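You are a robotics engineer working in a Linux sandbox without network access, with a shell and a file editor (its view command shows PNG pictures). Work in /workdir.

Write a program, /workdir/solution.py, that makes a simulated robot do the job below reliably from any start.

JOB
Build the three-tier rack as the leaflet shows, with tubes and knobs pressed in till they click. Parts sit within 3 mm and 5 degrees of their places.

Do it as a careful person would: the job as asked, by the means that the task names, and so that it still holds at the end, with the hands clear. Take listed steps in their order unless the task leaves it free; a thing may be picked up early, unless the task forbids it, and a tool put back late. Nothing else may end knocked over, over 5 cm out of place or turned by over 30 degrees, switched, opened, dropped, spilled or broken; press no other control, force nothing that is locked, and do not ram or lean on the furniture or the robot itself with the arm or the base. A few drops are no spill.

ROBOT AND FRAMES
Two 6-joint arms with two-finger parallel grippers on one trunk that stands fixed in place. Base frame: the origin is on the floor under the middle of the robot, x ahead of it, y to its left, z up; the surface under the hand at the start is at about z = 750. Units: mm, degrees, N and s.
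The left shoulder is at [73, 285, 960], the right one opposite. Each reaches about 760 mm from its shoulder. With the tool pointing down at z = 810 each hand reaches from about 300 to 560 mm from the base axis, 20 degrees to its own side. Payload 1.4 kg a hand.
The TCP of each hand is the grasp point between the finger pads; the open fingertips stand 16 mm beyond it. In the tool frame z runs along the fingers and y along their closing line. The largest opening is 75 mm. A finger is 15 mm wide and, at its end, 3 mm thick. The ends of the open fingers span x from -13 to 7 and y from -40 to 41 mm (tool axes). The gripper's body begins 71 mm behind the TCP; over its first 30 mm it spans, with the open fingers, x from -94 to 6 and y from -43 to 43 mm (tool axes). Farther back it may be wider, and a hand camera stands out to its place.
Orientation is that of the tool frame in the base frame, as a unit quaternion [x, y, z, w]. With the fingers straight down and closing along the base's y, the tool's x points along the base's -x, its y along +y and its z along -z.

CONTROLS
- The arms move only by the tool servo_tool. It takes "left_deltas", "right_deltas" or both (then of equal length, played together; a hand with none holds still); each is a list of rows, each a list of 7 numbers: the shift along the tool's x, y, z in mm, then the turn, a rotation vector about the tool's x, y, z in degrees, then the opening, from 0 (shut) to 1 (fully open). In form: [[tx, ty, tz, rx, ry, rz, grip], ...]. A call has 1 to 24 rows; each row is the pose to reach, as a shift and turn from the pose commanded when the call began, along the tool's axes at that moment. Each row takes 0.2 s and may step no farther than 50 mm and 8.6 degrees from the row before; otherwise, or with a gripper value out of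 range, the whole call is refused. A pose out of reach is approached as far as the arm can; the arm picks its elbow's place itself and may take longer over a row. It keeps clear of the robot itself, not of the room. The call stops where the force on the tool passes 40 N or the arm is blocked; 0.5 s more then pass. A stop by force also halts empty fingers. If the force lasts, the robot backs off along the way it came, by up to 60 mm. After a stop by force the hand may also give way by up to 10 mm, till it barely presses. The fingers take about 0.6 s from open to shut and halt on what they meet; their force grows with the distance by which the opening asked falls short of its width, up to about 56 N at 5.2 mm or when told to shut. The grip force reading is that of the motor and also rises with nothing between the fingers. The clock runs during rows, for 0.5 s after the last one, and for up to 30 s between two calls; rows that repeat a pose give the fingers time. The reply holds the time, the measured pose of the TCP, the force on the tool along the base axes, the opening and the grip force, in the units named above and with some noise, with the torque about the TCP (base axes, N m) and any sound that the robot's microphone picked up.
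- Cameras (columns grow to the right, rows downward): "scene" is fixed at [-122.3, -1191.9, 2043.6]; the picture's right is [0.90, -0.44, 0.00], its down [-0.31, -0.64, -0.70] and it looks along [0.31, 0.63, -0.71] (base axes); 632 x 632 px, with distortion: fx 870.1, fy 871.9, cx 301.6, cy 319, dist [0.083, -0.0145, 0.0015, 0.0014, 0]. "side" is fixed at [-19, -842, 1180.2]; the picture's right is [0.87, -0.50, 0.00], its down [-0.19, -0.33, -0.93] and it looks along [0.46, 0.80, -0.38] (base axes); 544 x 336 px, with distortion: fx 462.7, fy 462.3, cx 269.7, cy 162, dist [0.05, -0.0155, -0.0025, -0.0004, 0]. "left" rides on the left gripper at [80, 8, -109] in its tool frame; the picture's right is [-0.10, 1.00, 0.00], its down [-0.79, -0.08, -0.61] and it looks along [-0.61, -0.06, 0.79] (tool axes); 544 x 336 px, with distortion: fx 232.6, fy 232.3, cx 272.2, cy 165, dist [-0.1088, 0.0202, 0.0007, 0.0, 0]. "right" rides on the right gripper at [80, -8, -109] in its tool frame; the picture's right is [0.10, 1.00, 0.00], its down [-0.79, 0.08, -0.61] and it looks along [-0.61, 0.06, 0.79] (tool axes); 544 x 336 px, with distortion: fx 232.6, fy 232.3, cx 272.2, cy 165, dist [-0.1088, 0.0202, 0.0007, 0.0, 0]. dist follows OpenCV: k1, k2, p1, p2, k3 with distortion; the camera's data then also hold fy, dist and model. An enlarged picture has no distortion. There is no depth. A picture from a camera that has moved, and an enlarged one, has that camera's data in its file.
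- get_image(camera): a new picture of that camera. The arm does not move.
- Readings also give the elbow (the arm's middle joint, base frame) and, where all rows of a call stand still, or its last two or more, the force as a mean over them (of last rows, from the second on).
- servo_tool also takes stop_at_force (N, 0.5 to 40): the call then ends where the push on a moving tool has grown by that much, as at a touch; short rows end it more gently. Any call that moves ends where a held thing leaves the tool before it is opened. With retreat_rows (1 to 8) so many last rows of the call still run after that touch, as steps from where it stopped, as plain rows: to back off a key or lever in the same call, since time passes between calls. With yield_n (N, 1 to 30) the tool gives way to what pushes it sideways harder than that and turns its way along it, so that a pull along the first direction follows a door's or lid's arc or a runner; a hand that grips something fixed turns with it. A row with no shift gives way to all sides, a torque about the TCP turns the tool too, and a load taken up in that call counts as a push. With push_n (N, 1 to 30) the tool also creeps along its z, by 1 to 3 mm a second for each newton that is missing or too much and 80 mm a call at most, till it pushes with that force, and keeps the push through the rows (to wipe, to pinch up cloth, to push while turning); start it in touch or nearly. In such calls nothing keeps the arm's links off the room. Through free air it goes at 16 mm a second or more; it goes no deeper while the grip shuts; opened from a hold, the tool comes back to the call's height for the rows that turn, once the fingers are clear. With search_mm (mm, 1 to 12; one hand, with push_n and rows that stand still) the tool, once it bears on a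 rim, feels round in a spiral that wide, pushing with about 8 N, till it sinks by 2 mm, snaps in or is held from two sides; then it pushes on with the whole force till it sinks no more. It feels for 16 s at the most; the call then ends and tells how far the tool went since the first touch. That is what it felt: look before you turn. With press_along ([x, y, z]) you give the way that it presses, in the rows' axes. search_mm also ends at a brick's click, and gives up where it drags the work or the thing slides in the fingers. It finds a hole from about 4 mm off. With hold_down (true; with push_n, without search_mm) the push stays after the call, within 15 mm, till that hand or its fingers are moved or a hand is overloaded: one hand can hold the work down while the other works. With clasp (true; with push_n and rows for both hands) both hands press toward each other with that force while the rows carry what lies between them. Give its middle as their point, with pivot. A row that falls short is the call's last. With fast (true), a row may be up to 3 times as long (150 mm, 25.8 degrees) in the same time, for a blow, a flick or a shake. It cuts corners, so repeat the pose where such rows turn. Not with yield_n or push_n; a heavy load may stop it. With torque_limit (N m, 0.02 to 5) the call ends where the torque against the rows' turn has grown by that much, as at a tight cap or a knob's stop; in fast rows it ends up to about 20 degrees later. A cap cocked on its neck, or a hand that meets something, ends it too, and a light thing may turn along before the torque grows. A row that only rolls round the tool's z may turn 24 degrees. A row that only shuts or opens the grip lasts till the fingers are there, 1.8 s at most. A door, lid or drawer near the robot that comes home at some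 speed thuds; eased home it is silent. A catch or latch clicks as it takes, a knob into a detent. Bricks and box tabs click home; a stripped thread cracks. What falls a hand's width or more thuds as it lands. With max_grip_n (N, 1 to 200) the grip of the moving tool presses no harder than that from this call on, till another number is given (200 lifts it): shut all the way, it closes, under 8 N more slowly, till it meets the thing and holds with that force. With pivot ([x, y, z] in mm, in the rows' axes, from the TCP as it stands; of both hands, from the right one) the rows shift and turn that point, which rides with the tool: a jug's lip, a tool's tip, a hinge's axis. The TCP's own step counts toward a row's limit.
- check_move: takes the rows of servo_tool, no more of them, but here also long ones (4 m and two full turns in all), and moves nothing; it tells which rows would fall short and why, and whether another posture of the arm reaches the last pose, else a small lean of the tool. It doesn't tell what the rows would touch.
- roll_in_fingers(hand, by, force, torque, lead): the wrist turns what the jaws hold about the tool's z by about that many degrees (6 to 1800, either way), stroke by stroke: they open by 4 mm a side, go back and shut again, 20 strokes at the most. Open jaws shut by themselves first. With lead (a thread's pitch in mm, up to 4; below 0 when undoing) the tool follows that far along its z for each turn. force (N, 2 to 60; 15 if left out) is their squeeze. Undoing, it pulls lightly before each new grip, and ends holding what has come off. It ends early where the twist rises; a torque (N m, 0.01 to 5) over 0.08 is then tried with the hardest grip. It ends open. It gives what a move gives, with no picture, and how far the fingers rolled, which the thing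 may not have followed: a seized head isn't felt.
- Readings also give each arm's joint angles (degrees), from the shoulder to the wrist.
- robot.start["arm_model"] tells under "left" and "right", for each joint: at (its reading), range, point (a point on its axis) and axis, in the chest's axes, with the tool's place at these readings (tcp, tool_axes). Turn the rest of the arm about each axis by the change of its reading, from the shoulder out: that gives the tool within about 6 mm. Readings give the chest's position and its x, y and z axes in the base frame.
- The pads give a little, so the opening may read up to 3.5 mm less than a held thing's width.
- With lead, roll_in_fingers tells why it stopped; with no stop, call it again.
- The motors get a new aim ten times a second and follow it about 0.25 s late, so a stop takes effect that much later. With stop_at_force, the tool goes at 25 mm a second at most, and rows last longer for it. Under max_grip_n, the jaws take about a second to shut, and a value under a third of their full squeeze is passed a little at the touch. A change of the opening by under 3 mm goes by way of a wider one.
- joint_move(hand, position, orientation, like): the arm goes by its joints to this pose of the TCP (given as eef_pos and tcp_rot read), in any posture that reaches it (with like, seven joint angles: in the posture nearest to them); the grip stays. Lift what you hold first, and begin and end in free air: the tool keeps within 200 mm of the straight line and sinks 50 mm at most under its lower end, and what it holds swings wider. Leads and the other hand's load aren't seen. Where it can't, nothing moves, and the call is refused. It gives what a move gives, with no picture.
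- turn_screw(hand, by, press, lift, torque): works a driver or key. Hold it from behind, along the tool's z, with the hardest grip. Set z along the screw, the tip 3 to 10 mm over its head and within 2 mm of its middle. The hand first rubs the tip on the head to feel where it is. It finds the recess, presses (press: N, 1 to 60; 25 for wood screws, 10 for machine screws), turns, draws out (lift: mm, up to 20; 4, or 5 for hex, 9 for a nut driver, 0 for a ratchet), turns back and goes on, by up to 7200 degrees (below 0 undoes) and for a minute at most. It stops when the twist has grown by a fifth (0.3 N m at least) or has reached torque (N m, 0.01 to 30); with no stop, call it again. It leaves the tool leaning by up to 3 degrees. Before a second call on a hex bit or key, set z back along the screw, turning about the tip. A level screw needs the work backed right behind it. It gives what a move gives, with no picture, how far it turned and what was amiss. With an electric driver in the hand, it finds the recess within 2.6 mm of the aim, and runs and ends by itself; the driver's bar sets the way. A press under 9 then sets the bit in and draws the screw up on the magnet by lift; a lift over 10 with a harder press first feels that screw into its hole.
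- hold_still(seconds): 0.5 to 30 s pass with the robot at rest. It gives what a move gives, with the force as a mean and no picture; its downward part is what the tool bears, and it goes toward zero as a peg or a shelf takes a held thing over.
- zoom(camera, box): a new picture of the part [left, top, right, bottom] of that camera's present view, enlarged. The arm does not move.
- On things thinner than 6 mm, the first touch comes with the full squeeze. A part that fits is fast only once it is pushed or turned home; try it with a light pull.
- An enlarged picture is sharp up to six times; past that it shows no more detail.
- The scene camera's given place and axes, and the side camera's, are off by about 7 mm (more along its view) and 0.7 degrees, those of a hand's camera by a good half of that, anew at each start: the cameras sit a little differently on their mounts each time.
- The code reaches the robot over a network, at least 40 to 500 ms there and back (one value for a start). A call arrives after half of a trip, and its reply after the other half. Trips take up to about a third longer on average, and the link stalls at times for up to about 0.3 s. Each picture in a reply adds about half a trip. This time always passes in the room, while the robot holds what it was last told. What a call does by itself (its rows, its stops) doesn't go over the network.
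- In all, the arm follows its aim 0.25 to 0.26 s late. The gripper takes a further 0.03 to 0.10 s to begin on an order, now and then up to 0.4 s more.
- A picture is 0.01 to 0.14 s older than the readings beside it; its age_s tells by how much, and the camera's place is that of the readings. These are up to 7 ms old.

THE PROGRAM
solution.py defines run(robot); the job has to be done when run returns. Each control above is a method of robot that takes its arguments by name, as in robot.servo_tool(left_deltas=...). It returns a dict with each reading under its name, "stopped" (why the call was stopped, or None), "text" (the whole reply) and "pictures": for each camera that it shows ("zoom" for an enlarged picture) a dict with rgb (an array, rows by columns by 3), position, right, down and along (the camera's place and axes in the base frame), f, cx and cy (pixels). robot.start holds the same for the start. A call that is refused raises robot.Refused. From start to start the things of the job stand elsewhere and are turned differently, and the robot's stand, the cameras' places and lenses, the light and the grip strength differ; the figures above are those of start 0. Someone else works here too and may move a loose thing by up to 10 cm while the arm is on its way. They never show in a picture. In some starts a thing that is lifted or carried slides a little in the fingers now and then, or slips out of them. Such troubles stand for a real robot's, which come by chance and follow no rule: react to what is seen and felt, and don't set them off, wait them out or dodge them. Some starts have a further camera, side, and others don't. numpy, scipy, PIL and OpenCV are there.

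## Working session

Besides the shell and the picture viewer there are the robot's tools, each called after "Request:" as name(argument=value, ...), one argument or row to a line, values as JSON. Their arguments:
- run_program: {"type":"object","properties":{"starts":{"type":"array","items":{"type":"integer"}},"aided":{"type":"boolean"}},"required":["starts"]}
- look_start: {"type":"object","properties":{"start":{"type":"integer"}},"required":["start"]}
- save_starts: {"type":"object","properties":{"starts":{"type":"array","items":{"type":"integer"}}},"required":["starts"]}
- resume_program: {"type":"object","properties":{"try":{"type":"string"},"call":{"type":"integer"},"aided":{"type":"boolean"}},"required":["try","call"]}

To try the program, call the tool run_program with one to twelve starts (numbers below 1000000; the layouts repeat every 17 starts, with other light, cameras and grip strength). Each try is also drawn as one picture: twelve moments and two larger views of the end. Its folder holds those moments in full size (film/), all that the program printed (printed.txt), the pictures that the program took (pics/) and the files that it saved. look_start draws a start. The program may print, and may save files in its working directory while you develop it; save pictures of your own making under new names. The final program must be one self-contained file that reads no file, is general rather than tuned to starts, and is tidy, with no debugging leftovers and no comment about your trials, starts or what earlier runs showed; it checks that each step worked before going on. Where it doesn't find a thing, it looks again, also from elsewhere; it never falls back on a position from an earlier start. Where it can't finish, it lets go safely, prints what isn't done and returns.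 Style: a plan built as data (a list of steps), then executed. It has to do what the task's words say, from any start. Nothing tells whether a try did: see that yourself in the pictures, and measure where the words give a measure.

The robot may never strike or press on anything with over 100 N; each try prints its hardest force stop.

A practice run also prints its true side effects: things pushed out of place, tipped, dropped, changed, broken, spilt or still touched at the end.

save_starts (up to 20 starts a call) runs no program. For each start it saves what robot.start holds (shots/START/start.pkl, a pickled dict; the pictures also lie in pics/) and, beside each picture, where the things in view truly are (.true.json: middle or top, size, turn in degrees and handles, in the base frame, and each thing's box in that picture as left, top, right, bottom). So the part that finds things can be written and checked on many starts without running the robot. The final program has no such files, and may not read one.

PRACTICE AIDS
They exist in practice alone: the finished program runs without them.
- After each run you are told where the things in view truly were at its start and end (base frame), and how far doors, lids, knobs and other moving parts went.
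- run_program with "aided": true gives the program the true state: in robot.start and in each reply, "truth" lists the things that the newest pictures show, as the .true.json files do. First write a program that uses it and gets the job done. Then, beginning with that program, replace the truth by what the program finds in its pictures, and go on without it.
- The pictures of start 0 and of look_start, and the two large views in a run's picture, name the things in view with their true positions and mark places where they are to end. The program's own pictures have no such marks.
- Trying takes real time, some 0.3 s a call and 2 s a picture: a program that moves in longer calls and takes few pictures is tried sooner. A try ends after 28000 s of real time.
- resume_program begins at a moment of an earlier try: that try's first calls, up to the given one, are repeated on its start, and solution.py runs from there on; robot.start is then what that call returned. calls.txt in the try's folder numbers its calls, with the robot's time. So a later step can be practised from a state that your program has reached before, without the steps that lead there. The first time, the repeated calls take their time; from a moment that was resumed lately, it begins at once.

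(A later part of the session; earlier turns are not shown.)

```bash
cd /workdir && cat src/d_vision.py
```

```text
# ---------------------------------------------------------------- seeing

class Node:
    """A pose relative to a parent (None is the base frame), with its uncertainty.

    drift is the uncertainty added before each look, for what may have happened since the last one.
    """

    def __init__(self, pose, cov, drift=0.0, parent=None):
        self.pose, self.cov, self.drift, self.parent = pose, cov, drift, parent

    def world(self):
        return self.parent.world() @ self.pose if self.parent else self.pose

    def lineage(self):
        return [self] + (self.parent.lineage() if self.parent else [])


def snapshot(nodes):
    return [(node, node.pose, node.cov) for node in nodes]


def restore(states):
    for node, pose, cov in states:
        node.pose, node.cov = pose, cov


def sigmoid(x):
    return 0.5 + 0.5 * np.tanh(x / 2)


class Lens:
    def __init__(self, picture):
        self.size = np.array(picture["rgb"].shape[1::-1])
        self.focal = np.array([picture["f"], picture.get("fy", picture["f"])], np.float32)
        self.centre = np.array([picture["cx"], picture["cy"]], np.float32)
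        self.distortion = picture.get("dist")

    def pixels(self, points):
        """Where points given in the camera's frame appear."""
        xy = points[..., :2] / np.maximum(points[..., 2:], 1)
        if self.distortion is not None:
            k1, k2, p1, p2 = (float(k) for k in self.distortion[:4])
            x, y = xy[..., 0], xy[..., 1]
            r2 = np.minimum(x * x + y * y, 3)
            gain = 1 + r2 * (k1 + k2 * r2) + 2 * (p1 * y + p2 * x)
            xy = np.stack([x * gain + p2 * r2, y * gain + p1 * r2], -1)
        return xy * self.focal + self.centre

    def covers(self, pixels, border=3):
        return ((pixels > border) & (pixels < self.size - 1 - border)).all(-1)


class View:
    """A picture with the hand that took it, the camera's place on that hand and the grippers in sight."""

    def __init__(self, picture, hand, mount, grippers=(), cast=None):
        self.lens, self.hand, self.mount, self.grippers = Lens(picture), hand, mount, list(grippers)
        self.image = cv2.GaussianBlur(picture["rgb"].astype(np.float32), (0, 0), 0.7)
        self.light = self.image.mean(2)
        self.ambient = cv2.GaussianBlur(self.light, (0, 0), 6) + 20
        logs = np.log(self.image + 6)
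        tint = logs[..., ::2] - logs[..., 1:2]
        self.cast = self.commonest_tint(tint) if cast is None else cast
        self.tint = tint - self.cast
        grey = self.light[(norm(self.tint) < 0.1) & (self.light > 0.3 * np.percentile(self.light, 98))]
        self.grey = np.percentile(grey if len(grey) > 500 else self.light, 65)
        self.contours = None

    def commonest_tint(self, tint):
        """The colour cast: most of the bright and pale pixels belong to the grey table."""
        pale = tint[::3, ::3][self.light[::3, ::3] > np.median(self.light)]
        counts, a, b = np.histogram2d(*pale.T, bins=40, range=[(-0.3, 0.3)] * 2)
        i, j = np.unravel_index(cv2.GaussianBlur(counts, (0, 0), 2).argmax(), counts.shape)
        return np.array([a[i:i + 2].mean(), b[j:j + 2].mean()], np.float32)

    def pose(self):
        return self.hand.pose @ self.mount

    def project(self, points):
        return self.lens.pixels(apply(inv(self.pose()), points))

    def likeness(self, colour):
        """For each pixel, from 0 to 1, how much it looks like this colour."""
        match = sigmoid(6 * (1 - norm((self.tint - np.float32(colour.tint)) / np.float32(colour.leeway))))
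        shade = self.light / self.grey
        return match * sigmoid((shade - colour.shade[0]) / 0.05) * sigmoid((colour.shade[1] - shade) / 0.05)

    def slopes(self, pixels, normals, reach):
        """Edge contrast along each normal, in whole pixels from -reach to reach."""
        steps = np.arange(-reach - 0.5, reach + 1, dtype=np.float32)[None, :, None]
        line = (pixels[:, None] + steps * normals[:, None]).astype(np.float32)
        across = (normals[:, None, ::-1] * [1.2, -1.2]).astype(np.float32)
        colours = sum(sample(self.image, line + k * across) for k in (-1, 0, 1)) / 3
        change = np.diff(colours, axis=1)
        shade = change.mean(2)
        tint = change - shade[..., None]
        return np.sqrt(shade ** 2 + 3 * (tint ** 2).sum(2)) / sample(self.ambient, line[:, 1:])

    def contour_maps(self):
        """For eight directions, how near each pixel is to an edge with that normal."""
        if self.contours is None:
            dx, dy = (cv2.Sobel(self.image, -1, *order) / (8 * self.ambient[..., None]) for order in ((1, 0), (0, 1)))
            slopes = []
            for k in range(8):
                change = dx * math.cos(k * math.pi / 8) + dy * math.sin(k * math.pi / 8)
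                shade = change.mean(2)
                slopes.append(np.sqrt(shade ** 2 + 3 * ((change - shade[..., None]) ** 2).sum(2)))
            knee = max(0.025, 3 * float(np.median(slopes[0])))
            clean = [np.maximum(slopes[k] - 1.3 * slopes[k - 4], 0) for k in range(8)]
            self.contours = np.array([cv2.GaussianBlur(cv2.dilate(s / (s + knee), np.ones((3, 3))), (0, 0), 1)
                                      for s in clean])
        return self.contours

    def clear_of(self, solids):
        """1 for the pixels that show none of these solids, else 0."""
        mask = np.ones(self.light.shape, np.uint8)
        for solid, pose in solids:
            corners = apply(inv(self.pose()) @ pose, solid.corners)
            outline = np.linspace(corners[:, None], corners[None], 5).reshape(-1, 3)
            outline = outline[outline[:, 2] > 0.45 * norm(outline)]
            if len(outline) > 2:
                cv2.fillConvexPoly(mask, cv2.convexHull(self.lens.pixels(outline).astype(np.int32)), 0)
        return cv2.erode(mask, np.ones((5, 5))).astype(np.float32)


def sample(image, pixels):
    return cv2.remap(image, pixels[..., 0], pixels[..., 1], cv2.INTER_LINEAR, borderMode=cv2.BORDER_REPLICATE)


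def hidden(points, eye, solids, slack=0.35):
    """Which points have one of the solids between them and the eye."""
    result = np.zeros(len(points), bool)
    rays = eye - points
    for solid, pose in solids:
        towards = apply(pose, solid.middle) - points
        share = np.clip((towards * rays).sum(1) / (rays * rays).sum(1), 0, 1)
        near = np.flatnonzero((norm(towards - share[:, None] * rays) < solid.radius + 1) & ~result)
        if len(near):
            planes = solid.planes @ inv(pose)
            height = points[near] @ planes[:, :3].T + planes[:, 3] + slack
            rate = rays[near] @ planes[:, :3].T + 1e-9
            cut = -height / rate
            result[near] = np.where(rate > 0, cut, 1).min(1) > np.where(rate < 0, cut, 0).max(1)
    return result


def solids_of(parts):
    return [(solid, pose) for part in parts for pose in [part.world()] for solid in part.shape.solids]


def outline(shape, pose, eye):
    """The edge points that a shape doesn't hide itself, their tangents and their weights; creases often don't show."""
    points, tangents = shape.edges(apply(inv(pose), eye))
    world = apply(pose, points)
    beyond = world + 2.5 * (world - eye) / norm(world - eye)[:, None]
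    covered, crease = np.split(hidden(np.vstack([world, beyond]), eye, [(solid, pose) for solid in shape.solids]), 2)
    return points[~covered], tangents[~covered], np.where(crease, 0.3, 1.0)[~covered]


class Trace:
    """The edges of one part in one view: where they should be, and the contrast around them."""

    def __init__(self, view, part, others):
        self.view, self.part = view, part
        pose, eye = part.world(), view.pose()[:3, 3]
        points, tangents, weights = outline(part.shape, pose, eye)
        world = apply(pose, points)
        keep = np.flatnonzero(world[:, 2] > part.sunk_to)
        self.whole = len(keep)
        keep = keep[view.lens.covers(view.project(world[keep]))]
        keep = keep[~hidden(world[keep], eye, others)]
        keep = keep[~hidden(world[keep], eye, view.grippers, -1.0)]
        self.points, self.tangents, self.weights = points[keep], tangents[keep], weights[keep]

    def linearise(self, nodes):
        """Find the pixels, the normals and how far the edges move along them as each node is nudged."""
        view, pose = self.view, self.part.world()
        world = apply(pose, self.points)
        self.pixels = view.project(world)
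        motion = np.stack([view.project(world + 0.1 * axis) - self.pixels for axis in np.eye(3)], 1) / 0.1
        run = np.einsum("ni,nij->nj", self.tangents @ pose[:3, :3].T, motion)
        self.normals = run[:, ::-1] * [-1, 1] / (norm(run)[:, None] + 1e-9)
        pull = np.einsum("nij,nj->ni", motion, self.normals)
        self.scale = float(np.median(norm(pull)))
        self.worth = self.weights * min(1, 50 / self.weights.sum())
        self.rows = np.zeros((len(world), 6 * len(nodes)))
        for node, sign in [(node, 1) for node in self.part.lineage()] + [(view.hand, -1)]:
            axes = node.parent.world()[:3, :3] if node.parent else np.eye(3)
            turn = np.cross(world - node.world()[:3, 3], pull) * RAD
            at = 6 * nodes.index(node)
            self.rows[:, at:at + 6] += sign * np.hstack([pull @ axes, turn @ axes])

    def measure(self, reach):
        """Note the strongest few edges along each normal."""
        self.reach = reach
        slope = self.view.slopes(self.pixels, self.normals, reach)
        knee = max(0.012, 2.5 * float(np.percentile(slope, 35)))
        before, here, after = slope[:, :-2], slope[:, 1:-1], slope[:, 2:]
        peak = (here >= before) & (here > after)
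        self.profile = np.where(peak, here ** 2 / (here ** 2 + knee ** 2), 0)
        places = np.arange(1 - reach, reach) + 0.5 * (before - after) / np.where(peak, before - 2 * here + after, -1e9)
        pull = self.profile * here ** 0.25
        strongest = np.argsort(-pull)[:, :7]
        self.places, self.strength, self.pull = (np.take_along_axis(a, strongest, 1) for a in (places, self.profile, pull))

    def match(self, expected, window):
        """The most likely edge near the expected place of each point: (place, strength)."""
        best = (self.pull * np.exp(-0.5 * ((self.places - expected[..., None]) / window) ** 2)).argmax(-1)
        rows = np.arange(len(self.points))
        return self.places[rows, best], self.strength[rows, best]

    def window(self, mm):
        return max(mm * self.scale, 0.6 + 0.5 * mm)

    def agreement(self, expected):
        """The share of the outline that lies on edges running its way, with all directions counting alike."""
        window = self.window(0.6)
        places, strength = self.match(expected, window / 2)
        pixels = self.pixels + self.normals * expected[:, None]
        across = self.view.slopes(pixels, self.normals, 2).max(1)
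        along = self.view.slopes(pixels, self.normals[:, ::-1] * [1, -1], 1).mean(1)
        found = (np.abs(places - expected) < window) & (strength > 0.4) & (across > 2.5 * along)
        direction = np.rint(np.arctan2(*self.normals.T) * 4 / math.pi).astype(int) % 4
        weights = self.weights / (np.bincount(direction, self.weights)[direction] + 6)
        return float(weights @ found / weights.sum())


def best_shift(traces, sigma, rank):
    """The shift of the whole outline that puts most of it on edges (or the runner-up, by rank)."""
    reach = traces[0].reach
    every = max(1, sum(len(t.points) for t in traces) // 160)
    normals = np.vstack([t.normals[::every] for t in traces]).astype(np.float32)
    blur = max(1.0, 0.7 * traces[0].scale)
    strength = np.vstack([(t.profile * t.weights[:, None])[::every] for t in traces])
    strength = cv2.GaussianBlur(strength, (int(3 * blur) * 2 + 1, 1), blur)
    steps = np.arange(2 - reach, reach - 1, max(1.0, 0.5 * blur), dtype=np.float32)
    shifts = np.stack(np.meshgrid(steps, steps), -1).reshape(-1, 2)
    shifts = shifts[norm(shifts) < reach - 2]
    columns = np.rint(shifts @ normals.T).astype(int) + reach - 1
    score = strength[np.arange(len(normals)), columns].mean(1) * (1 - 0.03 * (norm(shifts) / sigma) ** 2)
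    for _ in range(rank):
        score[norm(shifts - shifts[score.argmax()]) < 4 * blur] = -np.inf
    return shifts[score.argmax()]


class Fit:
    """Moves parts, what carries them and the cameras' hands till the outlines lie on the pictures' edges."""
    PASSES = (((3.0, 2.2), 1, 2), ((1.6, 1.1, 0.7), 40, 4), ((0.7, 0.5), 1, 3))    # windows, starts, rounds

    def __init__(self, views, parts, scenery=(), rank=0):
        self.views, self.parts, self.scenery = views, parts, [*parts, *(p for p in scenery if p not in parts)]
        self.nodes = list(dict.fromkeys([n for p in parts for n in p.lineage()] + [v.hand for v in views]))
        self.before, self.chance = snapshot(self.nodes), np.random.default_rng(0)
        self.prior = block_diag(*(node.cov + node.drift for node in self.nodes))
        self.information = np.linalg.inv(self.prior)
        self.trace()
        self.search(rank)
        for windows, starts, rounds in self.PASSES:
            for _ in range(rounds):
                if self.refine(windows, starts) < 0.3 * windows[-1]:
                    break
        self.shares = {trace: trace.agreement(trace.rows @ self.step) for trace in self.traces}
        for i, node in enumerate(self.nodes):
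            node.cov = self.posterior[6 * i:6 * i + 6, 6 * i:6 * i + 6]

    def trace(self):
        traces = [Trace(view, part, solids_of(p for p in self.scenery if p is not part))
                  for view in self.views for part in self.parts]
        self.traces = [trace for trace in traces if len(trace.points) >= 8]
        for trace in self.traces:
            trace.linearise(self.nodes)

    def moved(self):
        return np.concatenate([offset(node.pose, pose) for node, pose, _ in self.before])

    def solve(self, findings, moved, starts=1):
        """Least-squares steps and their covariances for findings (trace, places, weights) with a row for each start."""
        hessian, gradient = np.tile(self.information, (starts, 1, 1)), np.tile(-self.information @ moved, (starts, 1))
        for trace, places, weights in findings:
            weights = np.atleast_2d(weights * trace.worth / max(0.5, 0.35 * trace.scale) ** 2)
            hessian += (trace.rows.T * weights[:, None]) @ trace.rows
            gradient += (weights * places) @ trace.rows
        cov = np.linalg.inv(hessian)
        return np.einsum("sij,sj->si", cov, gradient), cov

    def take(self, step):
        for node, change in zip(self.nodes, step.reshape(-1, 6)):
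            node.pose = nudge(node.pose, change)

    def search(self, rank):
        """Slide each rigid group of outlines over its picture, as far as its uncertainty allows."""
        groups, findings = {}, []
        for trace in self.traces:
            groups.setdefault((trace.view, trace.part.lineage()[-1]), []).append(trace)
        for traces in groups.values():
            sigma = max(np.percentile(np.sqrt(((t.rows @ self.prior) * t.rows).sum(1)), 80) for t in traces)
            for trace in traces:
                trace.measure(int(np.clip(3 * sigma, 4, 80)) + 2)
            shift = best_shift(traces, sigma, rank)
            findings += [(t, t.normals @ shift, 0.03) for t in traces]
        self.take(self.solve(findings, self.moved())[0][0])

    def refine(self, windows, starts):
        """Draw the outlines to the edges within ever narrower windows, and keep the best of several scattered starts.

        Gives how far they moved.
        """
        self.trace()
        moved = self.moved()
        scatter = np.linalg.cholesky(self.solve([(t, 0, 0.0006) for t in self.traces], moved)[1][0])
        steps = self.chance.normal(size=(starts, len(moved))) @ scatter.T * np.linspace(0, 1.5, starts)[:, None]
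        for trace in self.traces:
            trace.measure(int(2.5 * trace.window(windows[0] + 2 * (starts > 1))) + 3)
        for mm in np.repeat(windows, 2):
            findings = []
            for trace in self.traces:
                expected, window = steps @ trace.rows.T, trace.window(mm)
                places, strength = trace.match(expected, window)
                findings.append((trace, places, strength / (1 + ((places - expected) / window) ** 2 / 2) ** 2))
            steps, cov = self.solve(findings, moved, starts)
        doubt = (((moved + steps) @ self.information) * (moved + steps)).sum(1)
        best = np.argmax(sum(weights @ trace.worth for trace, _, weights in findings) - 0.25 * doubt)
        self.step, self.posterior = steps[best], cov[best]
        self.take(self.step)
        return max([np.abs(trace.rows @ self.step).mean() / trace.scale for trace in self.traces], default=0.0)

    def quality(self, *parts):
        """How well the outlines of these parts agree with the pictures, from 0 to 1."""
        traces = [trace for trace in self.traces if trace.part in parts]
        return sum(self.shares[t] * len(t.points) for t in traces) / (4 + sum(len(t.points) for t in traces))

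    def shown(self, part):
        """The share of a part's outline that the best of the pictures shows."""
        return max([len(t.points) / t.whole for t in self.traces if t.part is part], default=0.0)

    def surprise(self):
        """By how many standard deviations the node that moved most did so."""
        moved = self.moved()
        return math.sqrt((moved * (self.information @ moved)).reshape(-1, 6).sum(1).max())


def colour_share(view, part):
    """How much of the part's area in the picture has the part's colour."""
    points = apply(part.world(), part.shape.inside)
    pixels = view.project(points)
    seen = view.lens.covers(pixels) & (points[:, 2] > part.sunk_to) & ~hidden(points, view.pose()[:3, 3], view.grippers, -1)
    if seen.sum() < 4:
        return 0.0
    return float(sample(view.likeness(part.kind.colour), pixels[seen][None].astype(np.float32)).mean())


def sightings(view, kind, postures, places, count):
    """The best matches (score, pose) for a kind of part, tried in each posture at each place (x, y, z)."""
    shape, camera = kind.shape, view.pose()
    clear = view.clear_of(view.grippers)
    colour, contours = view.likeness(kind.colour) * clear, view.contour_maps()
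    to_camera = camera[:3, :3].astype(np.float32)

    def spots(places, points):
        local = ((places - camera[:3, 3]) @ to_camera).astype(np.float32)[:, None] + (points @ to_camera).astype(np.float32)
        pixels = view.lens.pixels(local)
        x, y = np.clip(np.rint(pixels), 0, view.lens.size - 1).astype(int).transpose(2, 0, 1)
        return y, x, clear[y, x] * view.lens.covers(pixels)

    def colour_score(places, posture):
        y, x, seen = spots(places, apply(posture, shape.inside))
        return (colour[y, x] * seen).sum(1) / np.maximum(seen.sum(1), 0.7 * len(shape.inside))

    places = places[spots(places, apply(postures[0], shape.middle)[None])[2][:, 0] > 0]
    likely = np.max([colour_score(places, p) for p in postures[::max(1, len(postures) // 3)]], 0)
    order = np.argsort(-likely)[:kind.shortlist]
    places = places[order[likely[order] > 0.25]]
    scores = np.zeros((len(places), len(postures)))
    tiles = np.unique(places[:, :2] // 120, axis=0, return_inverse=True)[1]
    for tile, (k, posture) in itertools.product(np.unique(tiles), enumerate(postures)):
        here = places[tiles == tile]
        pose = move(*here.mean(0)) @ posture
        points, tangents, weights = (a[::max(1, len(a) // 120)] for a in outline(shape, pose, camera[:3, 3]))
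        run = view.project(apply(pose, points + tangents)) - view.project(apply(pose, points))
        bins = np.rint(np.arctan2(run[:, 0], -run[:, 1]) * 8 / math.pi).astype(int) % 8
        y, x, seen = spots(here, apply(posture, points))
        edges = (contours[bins, y, x] * seen) @ weights / np.maximum(seen @ weights, 0.7 * weights.sum())
        scores[tiles == tile, k] = edges * np.sqrt(colour_score(here, posture))
    found = []
    while len(found) < count and len(places) and scores.max() > 0.1:
        i, k = np.unravel_index(scores.argmax(), scores.shape)
        found.append((scores[i, k], move(*places[i]) @ postures[k]))
        close = norm(places - places[i]) < max(16, 0.3 * shape.radius)
        alike = [angle_between(p[:3, 0], postures[k][:3, 0]) < 25 for p in postures]
        scores[np.ix_(close, alike)] = 0
    return found
```

```bash
cd /workdir && cat src/e_arm.py src/f_room.py
```

```text
# ---------------------------------------------------------------- moving an arm

FULL_OPENING = 75.0
STIFFNESS = np.array([80, 80, 80, 10, 10, 10.0])          # N m / rad
FRICTION_LAG = np.array([0.27, 0.7, 0.4, 0.5, 0.43, 0.33])  # degrees by which a moving joint trails its command
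RUN_UP = np.array([1.0, 1.5, 1.2, 1.4, 1.4, 1.4])
JOINT_DOUBT = spread(0.2, 0.1, 0.1, 0.15, 0.15, 0.15)
BIAS_DOUBT = np.array([1.2, 0.6, 0.7, 2.8, 2.8, 2.8])
FOOTING_DOUBT = np.array([3.5, 3.0, 2.0, 0.4, 0.6, 0.01])


def camera_pose(picture):
    left, _, right = np.linalg.svd(np.array([picture["right"], picture["down"], picture["along"]]).T)
    return make_pose(left @ right, picture["position"])


class Arm:
    """One arm. Joint angles and poses are the true ones; bias is what the readings lack."""

    def __init__(self, robot, name):
        self.robot, self.name, self.side = robot, name, 1 if name == "left" else -1
        self.bias, self.calibrated = np.zeros(6), False
        self.footing = np.eye(4)                # how the arm's base is off
        self.correction = np.eye(4)             # that, and what the last look found amiss in this posture
        self.way, self.trim = np.ones(6), np.zeros(6)
        self.hand, self.held, self.grasp, self.heard = Node(np.eye(4), None), None, None, False
        self.grip, self.cast = FULL_OPENING, None
        picture = robot.start["pictures"].get(name) or robot.get_image(camera=name)["pictures"][name]
        self.lens = Lens(picture)
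        self.read(robot.start)
        self.nominal_mount = self.mount = inv(self.hand.pose) @ camera_pose(picture)
        self.aim, self.command = self.q, None

    # ---- readings

    def read(self, reply):
        """Take the joint angles from a reply; its pose of the tool makes them finer."""
        angles = np.delete(np.array(reply[self.name + "_joint angles"], float), 2)
        pose = make_pose(Rotation.from_quat(reply[self.name + "_tcp_rot"]).as_matrix(), reply[self.name + "_eef_pos"])
        rates = jacobian(self.side, angles)
        weighted = rates.T / np.array([0.1, 0.1, 0.1, 0.05, 0.05, 0.05]) ** 2
        error = offset(pose, forward(self.side, angles))
        self.opening = float(reply[self.name + "_opening"])
        self.note(angles + np.linalg.solve(weighted @ rates + np.eye(6) / 0.035 ** 2, weighted @ error))

    def note(self, reading):
        self.reading, self.q = reading, reading + self.bias
        rates = jacobian(self.side, self.q)
        doubt = JOINT_DOUBT if self.calibrated else spread(*BIAS_DOUBT)
        self.hand.pose = self.pose_at(self.q)
        self.hand.cov = rates @ doubt @ rates.T + spread(1.2, 1.2, 1.2, 0.2, 0.2, 0.2)

    def pose_at(self, q):
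        return self.correction @ forward(self.side, q)

    def reach(self, pose):
        return inverse(self.side, inv(self.correction) @ pose)

    def joints(self, pose):
        q = self.reach(pose)
        if q is None or joint_room(q - self.bias) < 0:
            raise Trouble(f"the {self.name} hand cannot reach that far")
        return q

    def trust_look(self):
        self.correction = self.hand.pose @ inv(forward(self.side, self.q))

    def forget_look(self):
        self.correction, self.trim = self.footing, np.zeros(6)
        self.note(self.reading)

    def solids(self):
        return [(solid, self.hand.pose @ pose) for solid, pose in gripper_solids(self.opening)]

    def photograph(self, points=None):
        """A picture of the whole view, or enlarged on these points."""
        if points is None:
            picture = self.robot.get_image(camera=self.name)["pictures"][self.name]
        else:
            size = self.lens.size
            pixels = np.clip(self.lens.pixels(apply(inv(self.hand.pose @ self.mount), points)), 0, size)
            half = size / 2 * np.clip((np.ptp(pixels, axis=0) / size).max(), 1 / 5.5, 0.9)
            middle = np.clip((pixels.min(0) + pixels.max(0)) / 2, half, size - half)
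            frame = [int(round(v)) for v in (*(middle - half), *(middle + half))]
            picture = self.robot.zoom(camera=self.name, box=frame)["pictures"]["zoom"]
        reading = inverse(self.side, camera_pose(picture) @ inv(self.nominal_mount))
        self.note(self.reading if reading is None else reading)
        return picture

    # ---- commands

    def take_command(self):
        """Give the arm an absolute command where it stands, so that the next rows start from a known pose."""
        self.command, self.aim = self.reading, self.q
        pose = forward(self.side, self.command)
        self.read(self.robot.joint_move(hand=self.name, position=pose[:3, 3].tolist(),
                                        orientation=Rotation.from_matrix(pose[:3, :3]).as_quat().tolist(),
                                        like=np.insert(self.command, 2, 0).tolist()))

    def give(self, q, force, point):
        """How far the joints give when the tool exerts this force at this point."""
        wrench = np.r_[force, np.cross(point - self.pose_at(q)[:3, 3], force) * RAD]
        return jacobian(self.side, q).T @ wrench / (1000 * STIFFNESS * RAD ** 2)

    def command_for(self, q):
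        command = q - self.bias + FRICTION_LAG * self.way + self.trim
        if self.held:
            middle = apply(self.pose_at(q) @ self.held.pose, self.held.shape.middle)
            command += self.give(q, self.held.kind.weight * UP, middle)
        return command

    def send(self, commands):
        """Play joint commands, one a row, as calls of servo_tool."""
        if self.command is None:
            self.take_command()
        commands = list(commands)
        while commands:
            base, rows, last = inv(forward(self.side, self.command)), [], self.command
            while commands and len(rows) < 24:
                row = offset(base @ forward(self.side, commands[0]), np.eye(4))
                step = row - (rows[-1] if rows else 0)
                if norm(row[3:]) > 120:
                    break
                if norm(step[:3]) > 48 or norm(step[3:]) > 8.2:
                    commands.insert(0, (last + commands[0]) / 2)
                else:
                    rows.append(row)
                    last = commands.pop(0)
            if not rows:
                commands.insert(0, (last + commands[0]) / 2)
                continue
            grip = min(1.0, self.grip / FULL_OPENING)
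            reply = self.robot.servo_tool(**{self.name + "_deltas": [[*row.tolist(), grip] for row in rows]})
            self.command = last
            self.read(reply)
            self.heard |= "snap" in str(reply.get("heard"))
            if reply["stopped"]:
                self.command, self.aim = None, self.q
                raise Trouble(reply["stopped"])

    def follow(self, path, pace=40.0, hold=0):
        """Go through joint postures at about pace mm a row, easing in and out, and ahead of the joints' friction."""
        path = np.array([self.aim, *path])
        lengths = [max(norm(d[:3]) / pace, norm(d[3:]) / min(7, pace / 2), 1e-6)
                   for a, b in zip(path, path[1:]) for d in [jacobian(self.side, (a + b) / 2) @ (b - a)]]
        marks = np.r_[0, np.cumsum(lengths)]
        count = math.ceil(marks[-1]) + (2 if marks[-1] > 1.5 else 0)
        speeds = np.minimum(np.minimum(np.arange(1, count + 1) / 2, np.arange(count, 0, -1) / 3), 1)
        commands, turned_at = [], path[0].copy()
        for mark in np.cumsum(speeds) / speeds.sum() * marks[-1]:
            q = np.array([np.interp(mark, marks, column) for column in path.T])
            turned_at = np.where((q - turned_at) * self.way > 0, q, turned_at)
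            self.way = np.where((q - turned_at) * self.way < -0.12, -self.way, self.way)
            commands.append(self.command_for(q))
        self.send(commands + commands[-1:] * hold)
        self.aim = path[-1]

    def line(self, start, end):
        change = offset(end, start)
        count = math.ceil(norm(change[:3]) / 15 + 1e-6)
        return [self.joints(nudge(start, change * k / count)) for k in range(1, count + 1)]

    def slide(self, *poses, pace=12.0):
        """Go to each pose in a straight line."""
        poses = [self.pose_at(self.aim), *poses]
        self.follow([q for a, b in zip(poses, poses[1:]) for q in self.line(a, b)], pace)

    def miss(self):
        """From where the tool is to where it was sent."""
        return offset(self.pose_at(self.aim), self.hand.pose)

    def settle(self, tolerance):
        """Work off what friction and sag have left."""
        for _ in range(3):
            if norm(self.miss()[:3]) < tolerance:
                return
            error = self.aim - self.q
            off = np.abs(error) > 0.1
            same = np.sign(error) == self.way
            self.trim += np.where(off & same, error, np.where(off, 0.3 * error, 0))
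            self.way = np.where(off, np.sign(error), self.way)
            self.send([self.command_for(self.aim)] * 2)

    def run_up(self, pose, rise=12.0):
        """Come to a pose from above, each joint always from the same side, which makes friction repeat."""
        q = self.joints(pose)
        back = self.joints(move(z=rise) @ pose) - q
        back[[0, 4, 5]] = -1e-3
        start = q + np.sign(back) * np.maximum(np.abs(back), RUN_UP * min(1, rise / 12))
        self.follow([self.joints(move(z=rise / 2) @ self.pose_at(self.aim)), start, start], 14)
        self.follow([q], 5)
        self.trim += 0.7 * np.clip(self.aim - self.q, -1.5, 1.5)

    def push(self, force, point):
        """Press at a point where the tool stands, winding up each joint by just what it will give."""
        command = self.reading + self.give(self.q, force, point)
        self.send(np.linspace(self.command, command, 5)[[1, 2, 3, 4, 4]])

    def relax(self):
        """Stay where the tool is and take the force off."""
        self.aim = self.q
        if self.command is None:
            self.take_command()
        self.send(np.linspace(self.command, self.reading, 4)[1:])

    def rise(self, height):
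        """Go straight up by this much, or as far as the arm can."""
        start = self.pose_at(self.aim)
        for z in np.arange(height, 0, -5):
            q = self.reach(move(z=z) @ start)
            if q is not None and joint_room(q - self.bias) > 1:
                return self.slide(move(z=z) @ start)

    # ---- holding

    def set_grip(self, opening):
        self.grip = opening
        if self.command is None:
            self.take_command()
        self.send([self.command] * 2)

    def take(self, part, grasp):
        """Shut the fingers on a part. Says whether they met something of its width."""
        tool, self.grasp = part.world() @ grasp.pose, grasp
        self.set_grip(0)
        if not self.holds():
            self.set_grip(grasp.opening)
            return False
        slip = offset(inv(tool) @ self.hand.pose, np.eye(4)) * [1, 0, 1, 0, 1, 0]
        part.set_held(self.hand, inv(grasp.pose @ nudge(np.eye(4), slip)))
        self.held = part
        self.relax()
        return True

    def holds(self):
        return 0.35 * self.grasp.width < self.opening < self.grasp.width + 2.5

    def check_hold(self):
        if not self.holds():
            raise Trouble(f"the {self.held.kind.name} slipped out of the fingers")

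    def hold(self):
        """The grasp as it is now."""
        return self.grasp._replace(pose=inv(self.held.pose))

    def load(self):
        return self.held and (self.held.shape, self.held.pose)

    def let_go(self):
        self.relax()
        part, self.held = self.held, None
        part.set_loose(part.world())
        self.set_grip(self.grasp.opening)


# ---------------------------------------------------------------- keeping clear of things

HAND_SPHERES = np.array([(-44, 0, -125, 50), (-44, 0, -80, 68), (-20, 0, -40, 50), (0, 0, 0, 28), (45, 0, -135, 25),
                         (92, 0, -124, 30)], float)
TUCKED = [(240, 1000, 25), (330, 1060, 32), (330, 1130, 45), (420, 1110, 45)]   # out from the arm's base, height, lean
ROOMY = 18.0
LEVERS = np.array([7, 7, 6, 4.5, 4, 3])     # mm by which a degree of each joint moves the hand


def posture(side, inward, out, height, lean):
    """Joint angles with the tool in the arm's own plane, which is turned inward by so many degrees."""
    heading = -side * inward
    return inverse(side, move(*(arm_base(side)[:2] + out * rz(heading)[:2, 0]), height) @ pointing(heading, lean))


def arm_spheres(side, q):
    """Spheres (x, y, z, radius) round the links, and round the hand."""
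    frames = chain(side, q)
    shoulder, elbow, wrist, roll = (frame[:3, 3] for frame in frames[1:5])
    centres = np.vstack([np.linspace(shoulder, elbow, 4), np.linspace(elbow, wrist, 5)[1:], roll])
    return (np.c_[centres, [55] * 7 + [60, 68]],
            np.c_[apply(frames[-1], HAND_SPHERES[:, :3]), HAND_SPHERES[:, 3]])


def sphere_gap(some, others):
    return (norm(some[:, None, :3] - others[None, :, :3]) - some[:, None, 3] - others[None, :, 3]).min()


def solid_gap(solid, points):
    """A lower bound of the distance from each point to the solid."""
    return (points @ solid.planes[:, :3].T + solid.planes[:, 3]).max(1)


class Room:
    """Obstacles as a cloud of points over a floor, and the spheres of an arm that stands by."""

    def __init__(self, cloud, floor, bystander=None, leaflet=690.0):
        self.cloud, self.floor, self.bystander, self.leaflet = cloud, floor, bystander, leaflet

    def bounds_gap(self, points):
        """Distance to the floor, to the leaflet that leans back behind the work, and to the robot's own stand."""
        x, z = points[:, 0], points[:, 2]
        return min((z - self.floor).min(), 0.9 * (self.leaflet + 0.5 * (z - TABLE) - x).min(), np.maximum(x - 115, z - 1010).min())

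    def clearance(self, arm, q, opening, load=None):
        """The least distance of the hand from anything; load is (shape, pose in the tool frame)."""
        tool = arm.pose_at(q)
        pieces = gripper_solids(opening)
        corners = apply(tool, np.vstack([apply(pose, solid.corners) for solid, pose in pieces]))
        gaps = [40.0, self.bounds_gap(corners)]
        links, hand = arm_spheres(arm.side, q)
        if load:
            pieces.append((load[0].bounds, load[1]))
            gaps.append(self.bounds_gap(apply(tool @ load[1], load[0].corners)))
        if self.bystander is not None:
            gaps.append(sphere_gap(np.vstack([links, hand]), self.bystander) - 10)
            if load:
                centres = apply(inv(tool @ load[1]), self.bystander[:, :3])
                gaps.append((solid_gap(load[0].bounds, centres) - self.bystander[:, 3]).min() - 10)
        local = apply(inv(tool), self.cloud)
        local = local[(local * local).sum(1) < 270 ** 2]
        for solid, pose in pieces:
            rays = local - apply(pose, solid.middle)
            near = local[(rays * rays).sum(1) < (solid.radius + 30) ** 2]
            if len(near):
                gaps.append(solid_gap(solid, apply(inv(pose), near)).min())
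        tall = self.cloud[self.cloud[:, 2] > links[5:, 2].min() - 100][::3]
        if len(tall):
            gaps.append(sphere_gap(links[5:], np.c_[tall, np.zeros(len(tall))]))
        return min(gaps)

    def route(self, arm, goal, opening, load):
        """A short and clear way to a posture, or None."""
        ends, chance = [arm.aim, goal], np.random.default_rng(0)
        tight = [self.clearance(arm, q, opening, load) for q in ends]

        def clear(q):
            need = min([ROOMY] + [gap - 2 + 0.12 * norm((q - end) * LEVERS) for gap, end in zip(tight, ends)])
            return self.clearance(arm, q, opening, load) >= need

        stops, legs = list(ends), {}
        for batch in waypoints(arm.side, ends, chance):
            stops += [q for q in batch if joint_room(q) > 2 and clear(q)]
            cost = norm((np.array(stops)[:, None] - stops) * LEVERS) + 25
            while len(legs) < 1500:
                for (i, j), passable in legs.items():
                    cost[i, j] = cost[j, i] = cost[i, j] * passable
                onward, way = dijkstra(cost, indices=1, return_predecessors=True)[1], [0]
                while way[-1] not in (1, -9999):
                    way.append(onward[way[-1]])
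                if way[-1] != 1:
                    break
                for i, j in zip(way, way[1:]):
                    if (i, j) not in legs:
                        between = np.linspace(stops[i], stops[j], int(cost[i, j] / 15) + 2)[1:-1]
                        legs[i, j] = all(clear(q) for q in chance.permutation(between))
                if all(legs[leg] for leg in zip(way, way[1:])):
                    return [stops[i] for i in way[1:]]
        return None


def waypoints(side, ends, chance):
    """Batches of postures to go by: first the ends raised or drawn in, then ever more at random."""
    raised = [inverse(side, move(z=rise) @ forward(side, q)) for q in ends for rise in (35, 80, 130)]
    yield raised + [np.r_[q[0], posture(side, 0, *tuck)[1:4], wrist]
                    for q in ends for tuck in TUCKED for wrist in (q[4:], (90, 0))]
    low, high = np.min(ends, 0) - 30, np.max(ends, 0) + 30
    for _ in range(5):
        planes = [posture(side, 0, *chance.uniform((150, 880, 0), (520, 1250, 80))) for _ in range(30)]
        batch = [np.r_[q[0], plane[1:4], q[4:]] for plane in planes if plane is not None for q in [chance.uniform(low, high)]]
        yield batch + [q + chance.normal(size=6) * size / LEVERS for q in ends for size in np.linspace(15, 90, 12)]


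def strain(q):
    """How awkward a posture is; infinite where it can't be taken."""
    room = joint_room(q)
    if room < 5:
        return math.inf
    return ((q[4] - 90) / 40) ** 2 + (q[5] / 75) ** 2 + (max(0, 16 - room) / 9) ** 2
```

```bash
cd /workdir && cat src/g_bench.py
```

```text
# ---------------------------------------------------------------- the bench: what stands where, and looking for it

LOOSE_DRIFT = spread(2, 2, 1, 0.3, 0.3, 1.2)
RACK_DRIFT = spread(1.5, 1.5, 0.4, 0.15, 0.15, 0.8)
HELD_DRIFT = spread(1.5, 0.3, 1.5, 0.5, 1.2, 0.5)
SEATED_DOUBT = spread(0.4, 0.4, 0.4, 0.3, 0.3, 0.3)
SURVEY = [(8, 260, 985, -4), (52, 240, 985, -4), (36, 420, 985, 9), (-4, 420, 985, 12), (-36, 340, 985, 2),
          (-35, 180, 985, -8)]   # inward, out, height, lean
PARKED = (-15, 240, 1000, 25)
BENCH, MAP_CELL = ((160, 730), (-560, 720)), 5
GOOD_FIT, SURE_FIT = 0.48, 0.63
WIDER_SEARCHES = [(1, 1, 0), (11, 0, 0), (11, 0, 7), (11, 0, -7), (11, 1, 0), (11, 0, 15), (11, 0, -15), (11, 2, 0),
                  (11, 0, 25), (11, 0, -25)]   # added drift, rank of the match to start from, turn


class Part(Node):
    """A part that is loose, held by a hand, or seated on a tray."""

    def __init__(self, kind, pose):
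        self.kind, self.shape, self.failed_grasps = kind, kind.shape, []
        self.set_loose(pose)

    def set_loose(self, pose):
        self.pose, self.parent, self.seat = pose, None, None
        self.cov, self.drift = spread(7, 7, 5, self.kind.wobble, self.kind.wobble, 5), LOOSE_DRIFT

    def set_held(self, hand, pose):
        """In the fingers it can slide and turn about the grasp point."""
        lever = np.eye(6)
        lever[:3, 3:] = np.cross(np.eye(3), pose[:3, 3]).T * RAD
        self.pose, self.parent, self.seat = pose, hand, None
        self.drift = lever @ HELD_DRIFT @ lever.T
        self.cov = 3 * self.drift

    def set_seated(self, goal):
        self.pose, self.parent, self.seat = goal.pose, goal.tray, goal
        self.cov, self.drift = SEATED_DOUBT, 0.0

    def swivel(self, angle):
        """Turn it about the fingers' closing line if it is held, or else about the vertical."""
        self.pose = ry(angle) @ self.pose if self.parent else nudge(self.pose, [0, 0, 0, 0, 0, angle])

    def upright(self):
        return self.world()[2, 2] > 0.9

    def middle(self):
        return apply(self.world(), self.shape.middle)

    def corners(self, margin=0.0):
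        corners = self.shape.bounds.corners
        return apply(self.world(), corners + margin * np.sign(corners - self.shape.middle))

    def bottom(self):
        return apply(self.world(), self.shape.corners)[:, 2].min()

    @property
    def sunk_to(self):
        """A tube that stands loose has its stub hidden in the block."""
        return self.pose[2, 3] - 1 if self.kind is TUBE and self.parent is None and self.upright() else -math.inf


def grid(xs, ys, cell, heights):
    return np.array(np.meshgrid(np.arange(*xs, cell), np.arange(*ys, cell), heights), float).reshape(3, -1).T


class Bench:
    def __init__(self, robot):
        self.arms = [Arm(robot, "left"), Arm(robot, "right")]
        self.parts, self.lost, self.fixtures, self.space = [], [], np.zeros((0, 3)), None
        self.floor = TABLE + 115    # nothing is known below this till the bench has been surveyed

    def other(self, arm):
        return self.arms[arm is self.arms[0]]

    def room(self, without=(), bystander=None, floor=None):
        clouds = [apply(p.world(), p.shape.cloud) for p in self.parts if p not in without]
        spheres = bystander and np.vstack(arm_spheres(bystander.side, bystander.q))
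        return Room(np.vstack([self.fixtures, *clouds]), self.floor if floor is None else floor, spheres)

    # ---- getting about

    def travel(self, arm, goal):
        """Go to a posture by a clear way; the other arm is sent aside if it is in the way."""
        arm.forget_look()
        load, opening = arm.load(), arm.opening if arm.held else max(arm.opening, arm.grip)
        for last_try in (False, True):
            room = self.room([arm.held], self.other(arm))
            in_the_way = Room(room.cloud[:0], 0, room.bystander).clearance(arm, goal, opening, load) < 10
            way = None if in_the_way and not last_try else room.route(arm, goal, opening, load)
            if way:
                return arm.follow(way, 30 if arm.held else 42)
            if last_try or norm(goal - posture(arm.side, *PARKED)) < 1:
                raise Trouble(f"there is no clear way for the {arm.name} hand")
            self.park(self.other(arm))

    def park(self, arm):
        goal = posture(arm.side, *PARKED)
        if np.abs(goal - arm.aim).max() > 1:
            self.travel(arm, goal)

    # ---- looking

    def view(self, arm, points=None):
        picture = arm.photograph(points)
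        grippers = arm.solids()[:5] + self.other(arm).solids()
        view = View(picture, arm.hand, arm.mount, grippers, None if points is None else arm.cast)
        if points is None and arm.cast is None:
            arm.cast = view.cast
        return view

    def fit(self, views, *groups, helpers=()):
        """Fit groups of parts to the views, and say whether each group is recognised.

        Unless they are plainly where they were expected, the best of several wider searches counts.
        """
        parts = [*itertools.chain(*groups), *helpers]
        movers = list(dict.fromkeys(part.lineage()[-1] if part.seat else part for part in parts))
        first = Fit(views, parts, self.parts)
        best = (min(first.quality(*group) for group in groups), snapshot(first.nodes))
        if best[0] > SURE_FIT and first.surprise() < 4:
            return True
        for widen, rank, turn in WIDER_SEARCHES:
            restore(first.before)
            for mover in movers:
                mover.cov = mover.cov + widen * mover.drift
            movers[0].swivel(turn)
            fit = Fit(views, parts, self.parts, rank)
            quality = min(fit.quality(*group) for group in groups)
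            if quality > best[0] + 0.02:
                best = (quality, snapshot(fit.nodes))
            elif best[0] > SURE_FIT and quality > best[0] - 0.02:
                break
        restore(best[1] if best[0] > GOOD_FIT else first.before)
        return best[0] > GOOD_FIT

    def discover(self, arm, view, kind, postures, places, count):
        """New parts of a kind in a whole view, each confirmed in an enlarged picture."""
        def convincing(view, part, turns, least):
            start, results = snapshot([part, arm.hand]), []
            for turn in turns:
                restore(start)
                part.pose = part.pose @ turn
                fit = Fit([view], [part], self.parts + found)
                results.append((fit.quality(part) * (fit.shown(part) > 0.55), snapshot(fit.nodes)))
            quality, best = max(results, key=lambda result: result[0])
            restore(best)
            return quality > least and colour_share(view, part) > 0.5 and self.plausible(part, found)

        found = []
        for _, pose in sightings(view, kind, postures, places, 2 * count + 6):
            part, hand = Part(kind, pose), snapshot([arm.hand])
            if len(found) < count and self.plausible(part, found) and convincing(view, part, [np.eye(4)], 0.25):
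                restore(hand)
                part.set_loose(part.pose)
                if convincing(self.view(arm, part.corners(14)), part, kind.lookalikes, 0.56):
                    found.append(part)
            restore(hand)
        return found

    def plausible(self, part, others):
        """Whether a part can be there: on the bench, and not in the place of another."""
        grounded = -9 < part.bottom() - TABLE < 30 or not all(arm.calibrated for arm in self.arms)
        return grounded and not any(norm(p.middle() - part.middle()) < min(0.9 * p.shape.radius, part.shape.radius, 30)
                                    for p in self.parts + others)

    def missing(self, kind):
        return kind.count - sum(part.kind is kind for part in self.parts)

    def scan(self, arm, kinds, around=None):
        """Take one whole picture and note the parts in it that are still missing."""
        view = self.view(arm)
        centre, reach = (view.pose()[:2, 3], 400) if around is None else (around[:2], 140)
        for kind in kinds:
            if self.missing(kind):
                places = grid(*BENCH, kind.cell, TABLE + 4)
                places = places[norm(places[:, :2] - centre) < reach]
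                self.parts += self.discover(arm, view, kind, kind.standing(), places, self.missing(kind))
        view.hand, view.contours = Node(arm.hand.pose, arm.hand.cov), None
        return view

    def tour(self, arms, turn=0):
        """Take each arm through the survey postures, turned by so many degrees; yields the arm at each."""
        for arm in arms:
            for inward, *rest in SURVEY:
                self.travel(arm, posture(arm.side, inward + turn, *rest))
                yield arm
            self.park(arm)

    def search(self, kinds, turns=(0, -14, 14)):
        """Look about till nothing of these kinds is missing."""
        for turn in turns:
            stops = self.tour(self.arms, turn)
            while any(self.missing(kind) for kind in kinds) and (arm := next(stops, None)):
                self.scan(arm, kinds)

    def lose(self, part):
        self.parts.remove(part)
        self.lost.append(part)

    def locate(self, arm, part):
        """Measure a loose part from where the hand is. If it has gone, look for it round about."""
        if self.fit([self.view(arm, part.corners(16))], [part]):
            return part
        self.lose(part)
        before = list(self.parts)
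        self.scan(arm, [part.kind], part.middle())
        found = [p for p in self.parts if p not in before]
        if not found:
            raise Trouble(f"the {part.kind.name} is not where it was")
        return found[0]

    # ---- calibration

    def calibrate(self):
        """Find each camera's place from its own fingers, and the joints' bias from views of the green tray."""
        for arm in self.arms:
            self.find_mount(arm, self.view(arm))
        self.park(self.arms[1])
        for _ in range(4):
            try:
                return self.find_bias()
            except Trouble as trouble:
                print("Calibrating again:", trouble)
                self.parts = []
        raise Trouble("the arms could not be calibrated")

    def find_mount(self, arm, view):
        fingers = Node(np.eye(4), spread(4, 4, 4, 0.3, 0.3, 0.3), parent=Node(np.eye(4), np.eye(6) * 1e-6))
        fingers.shape, fingers.sunk_to = fingers_shape(arm.opening), -math.inf
        view.hand, view.mount, view.grippers = fingers.parent, arm.nominal_mount, []
        if Fit([view], [fingers]).quality(fingers) > 0.6:
            arm.mount = inv(fingers.pose) @ arm.nominal_mount

    def varied_postures(self, arm, target, count):
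        """Postures as unlike each other as may be, from which the camera sees the target clear of the fingers."""
        heading, sight = bearing(target - arm_base(arm.side)), (arm.mount @ rx(19))[:3, 2]
        choices = []
        for turn, lean, roll, distance in itertools.product((0, -25, 25, -50, 50), (15, 0, 30), (0, -20, 20), (300, 350)):
            axes = pointing(heading + turn, lean) @ rx(roll)
            tool = move(*(target - apply(axes, arm.mount[:3, 3] + distance * sight))) @ axes
            q = inverse(arm.side, tool)
            if strain(q) < 3 and self.room().clearance(arm, q, FULL_OPENING) > ROOMY:
                choices.append(q)
        chosen = choices[:1]
        while len(chosen) < min(count, len(choices)):
            chosen.append(max(choices, key=lambda q: min(norm(q - other) for other in chosen)))
        return chosen[:1] + sorted(chosen[1:], key=lambda q: q[5])

    def find_bias(self):
        """The left arm looks first and last, which shows that the tray has stayed where it was."""
        self.scan(self.arms[0], [GREEN])
        self.search([GREEN])
        if self.missing(GREEN):
            raise Trouble("the green tray is nowhere to be seen")
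        sights = []
        for arm, share in zip([*self.arms, self.arms[0]], (slice(5), slice(6), slice(-1, None))):
            self.park(self.other(arm))
            for q in self.varied_postures(arm, self.parts[0].middle(), 6)[share]:
                self.travel(arm, q)
                if not any(a is arm for a, _, _ in sights):
                    self.find_mount(arm, self.view(arm, apply(arm.hand.pose, box((7,), (-55, 55), (-35, 25)))))
                self.parts[0].cov = spread(7, 7, 7, 2.5, 2.5, 2.5)
                tray = self.locate(arm, self.parts[0])
                sights.append((arm, arm.reading, inv(arm.hand.pose) @ tray.pose))
                misfits = self.solve_bias(sights, tray)
        if not all(arm.calibrated for arm in self.arms) or (misfits > 5).sum() > 1 or misfits[-1] > 5:
            raise Trouble("the views of the green tray disagree")

    def solve_bias(self, sights, tray):
        """Set biases and footings so that all sights agree on one tray, level on the table. Gives their misfits."""
        posts, doubt = [(*post, 0) for post in POSTS], np.r_[np.tile(np.r_[BIAS_DOUBT, FOOTING_DOUBT], 2), [100] * 6]

        def unpack(x):
            return {arm: (own[:6], nudge(base, own[6:]) @ inv(base)) for arm, own in zip(self.arms, x[:24].reshape(2, 12))
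                    for base in [move(*arm_base(arm.side))]}

        def misfits(x):
            pose, errors, result = nudge(tray.pose, x[24:]), unpack(x), []
            for arm, reading, seen in sights:
                world = errors[arm][1] @ forward(arm.side, reading + errors[arm][0]) @ seen
                twin = pose if world[:3, 0] @ pose[:3, 0] > 0 else pose @ rz(180)
                shift, turn = np.split(offset(world, twin), 2)
                result.append(np.r_[shift, 4 * turn])
            return np.array(result), apply(pose, posts)[:, 2] - TABLE - GREEN.stand

        def residuals(scaled):
            scatter, heights = misfits(scaled * doubt)
            scatter /= (1 + (norm(scatter)[:, None] / 3) ** 2) ** 0.3
            return np.r_[scatter.ravel(), np.arctan(heights / 2) * 8, scaled]

        x = least_squares(residuals, np.zeros(30), x_scale="jac", ftol=1e-4).x * doubt
        scatter = misfits(x)[0]
        tray.pose = nudge(tray.pose, x[24:])
        for arm, (bias, footing) in unpack(x).items():
            arm.aim, arm.bias, arm.footing = arm.aim + bias - arm.bias, bias, footing
            arm.calibrated = sum(a is arm for a, _, _ in sights) >= 4
            arm.forget_look()
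        return norm(scatter)

    # ---- the survey

    def survey(self):
        """Find all parts, what they stand in, and the bare table."""
        views = [self.scan(arm, KINDS) for arm in self.tour(self.arms[::-1])]
        self.search(KINDS, turns=(-14,))
        self.floor = TABLE + 55
        self.note_stands()
        self.map_table(views)

    def note_stands(self):
        """The tubes stand in a block and each divider in a holder."""
        stands = {TUBE: ((-82, 25), (-28, 29), 0), DIVIDER: ((-20, 21), (-9, 10), 11)}
        tops = [grid(*stands[part.kind][:2], 6, stands[part.kind][2]) + part.pose[:3, 3]
                for part in self.parts if part.kind in stands]
        tops = np.vstack([self.fixtures, *tops])
        self.fixtures = tops[np.unique(np.round(tops[:, :2] / 6), axis=0, return_index=True)[1]]

    def map_table(self, views):
        """For each point of the table, the distance to the nearest one that is not bare or just under a loose part."""
        points = grid(*BENCH, MAP_CELL, TABLE)
        votes = np.zeros(len(points))
        for view in views:
            pixels = view.project(points)
            clear = view.clear_of([(part.shape.bounds, part.world()) for part in self.parts] + view.grippers)
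            verdict = sample(clear * (2 * view.likeness(TABLE_COLOUR) - 1), pixels[None].astype(np.float32))[0]
            votes += verdict * view.lens.covers(pixels) * (norm(points[:, :2] - view.pose()[:2, 3]) < 400)
        for part in self.parts:
            if part.bottom() < TABLE + 5 and part.kind in (GREEN, CUP, KNOB):
                votes += 0.3 * (solid_gap(part.shape.bounds, apply(inv(part.world()), points)) < 45)
        bare = cv2.medianBlur((votes > 0.2).astype(np.uint8).reshape(-1, len(range(*BENCH[0], MAP_CELL))), 5)
        self.space = MAP_CELL * cv2.distanceTransform(np.pad(bare, 1), cv2.DIST_L2, 5)[1:-1, 1:-1]

    def bare_around(self, points):
        """How far the bare table extends round each of these points."""
        cells = np.rint((points[..., :2] - [BENCH[0][0], BENCH[1][0]]) / MAP_CELL).astype(int)
        columns, rows = np.moveaxis(np.clip(cells, 0, np.array(self.space.shape[::-1]) - 1), -1, 0)
        return self.space[rows, columns]
```

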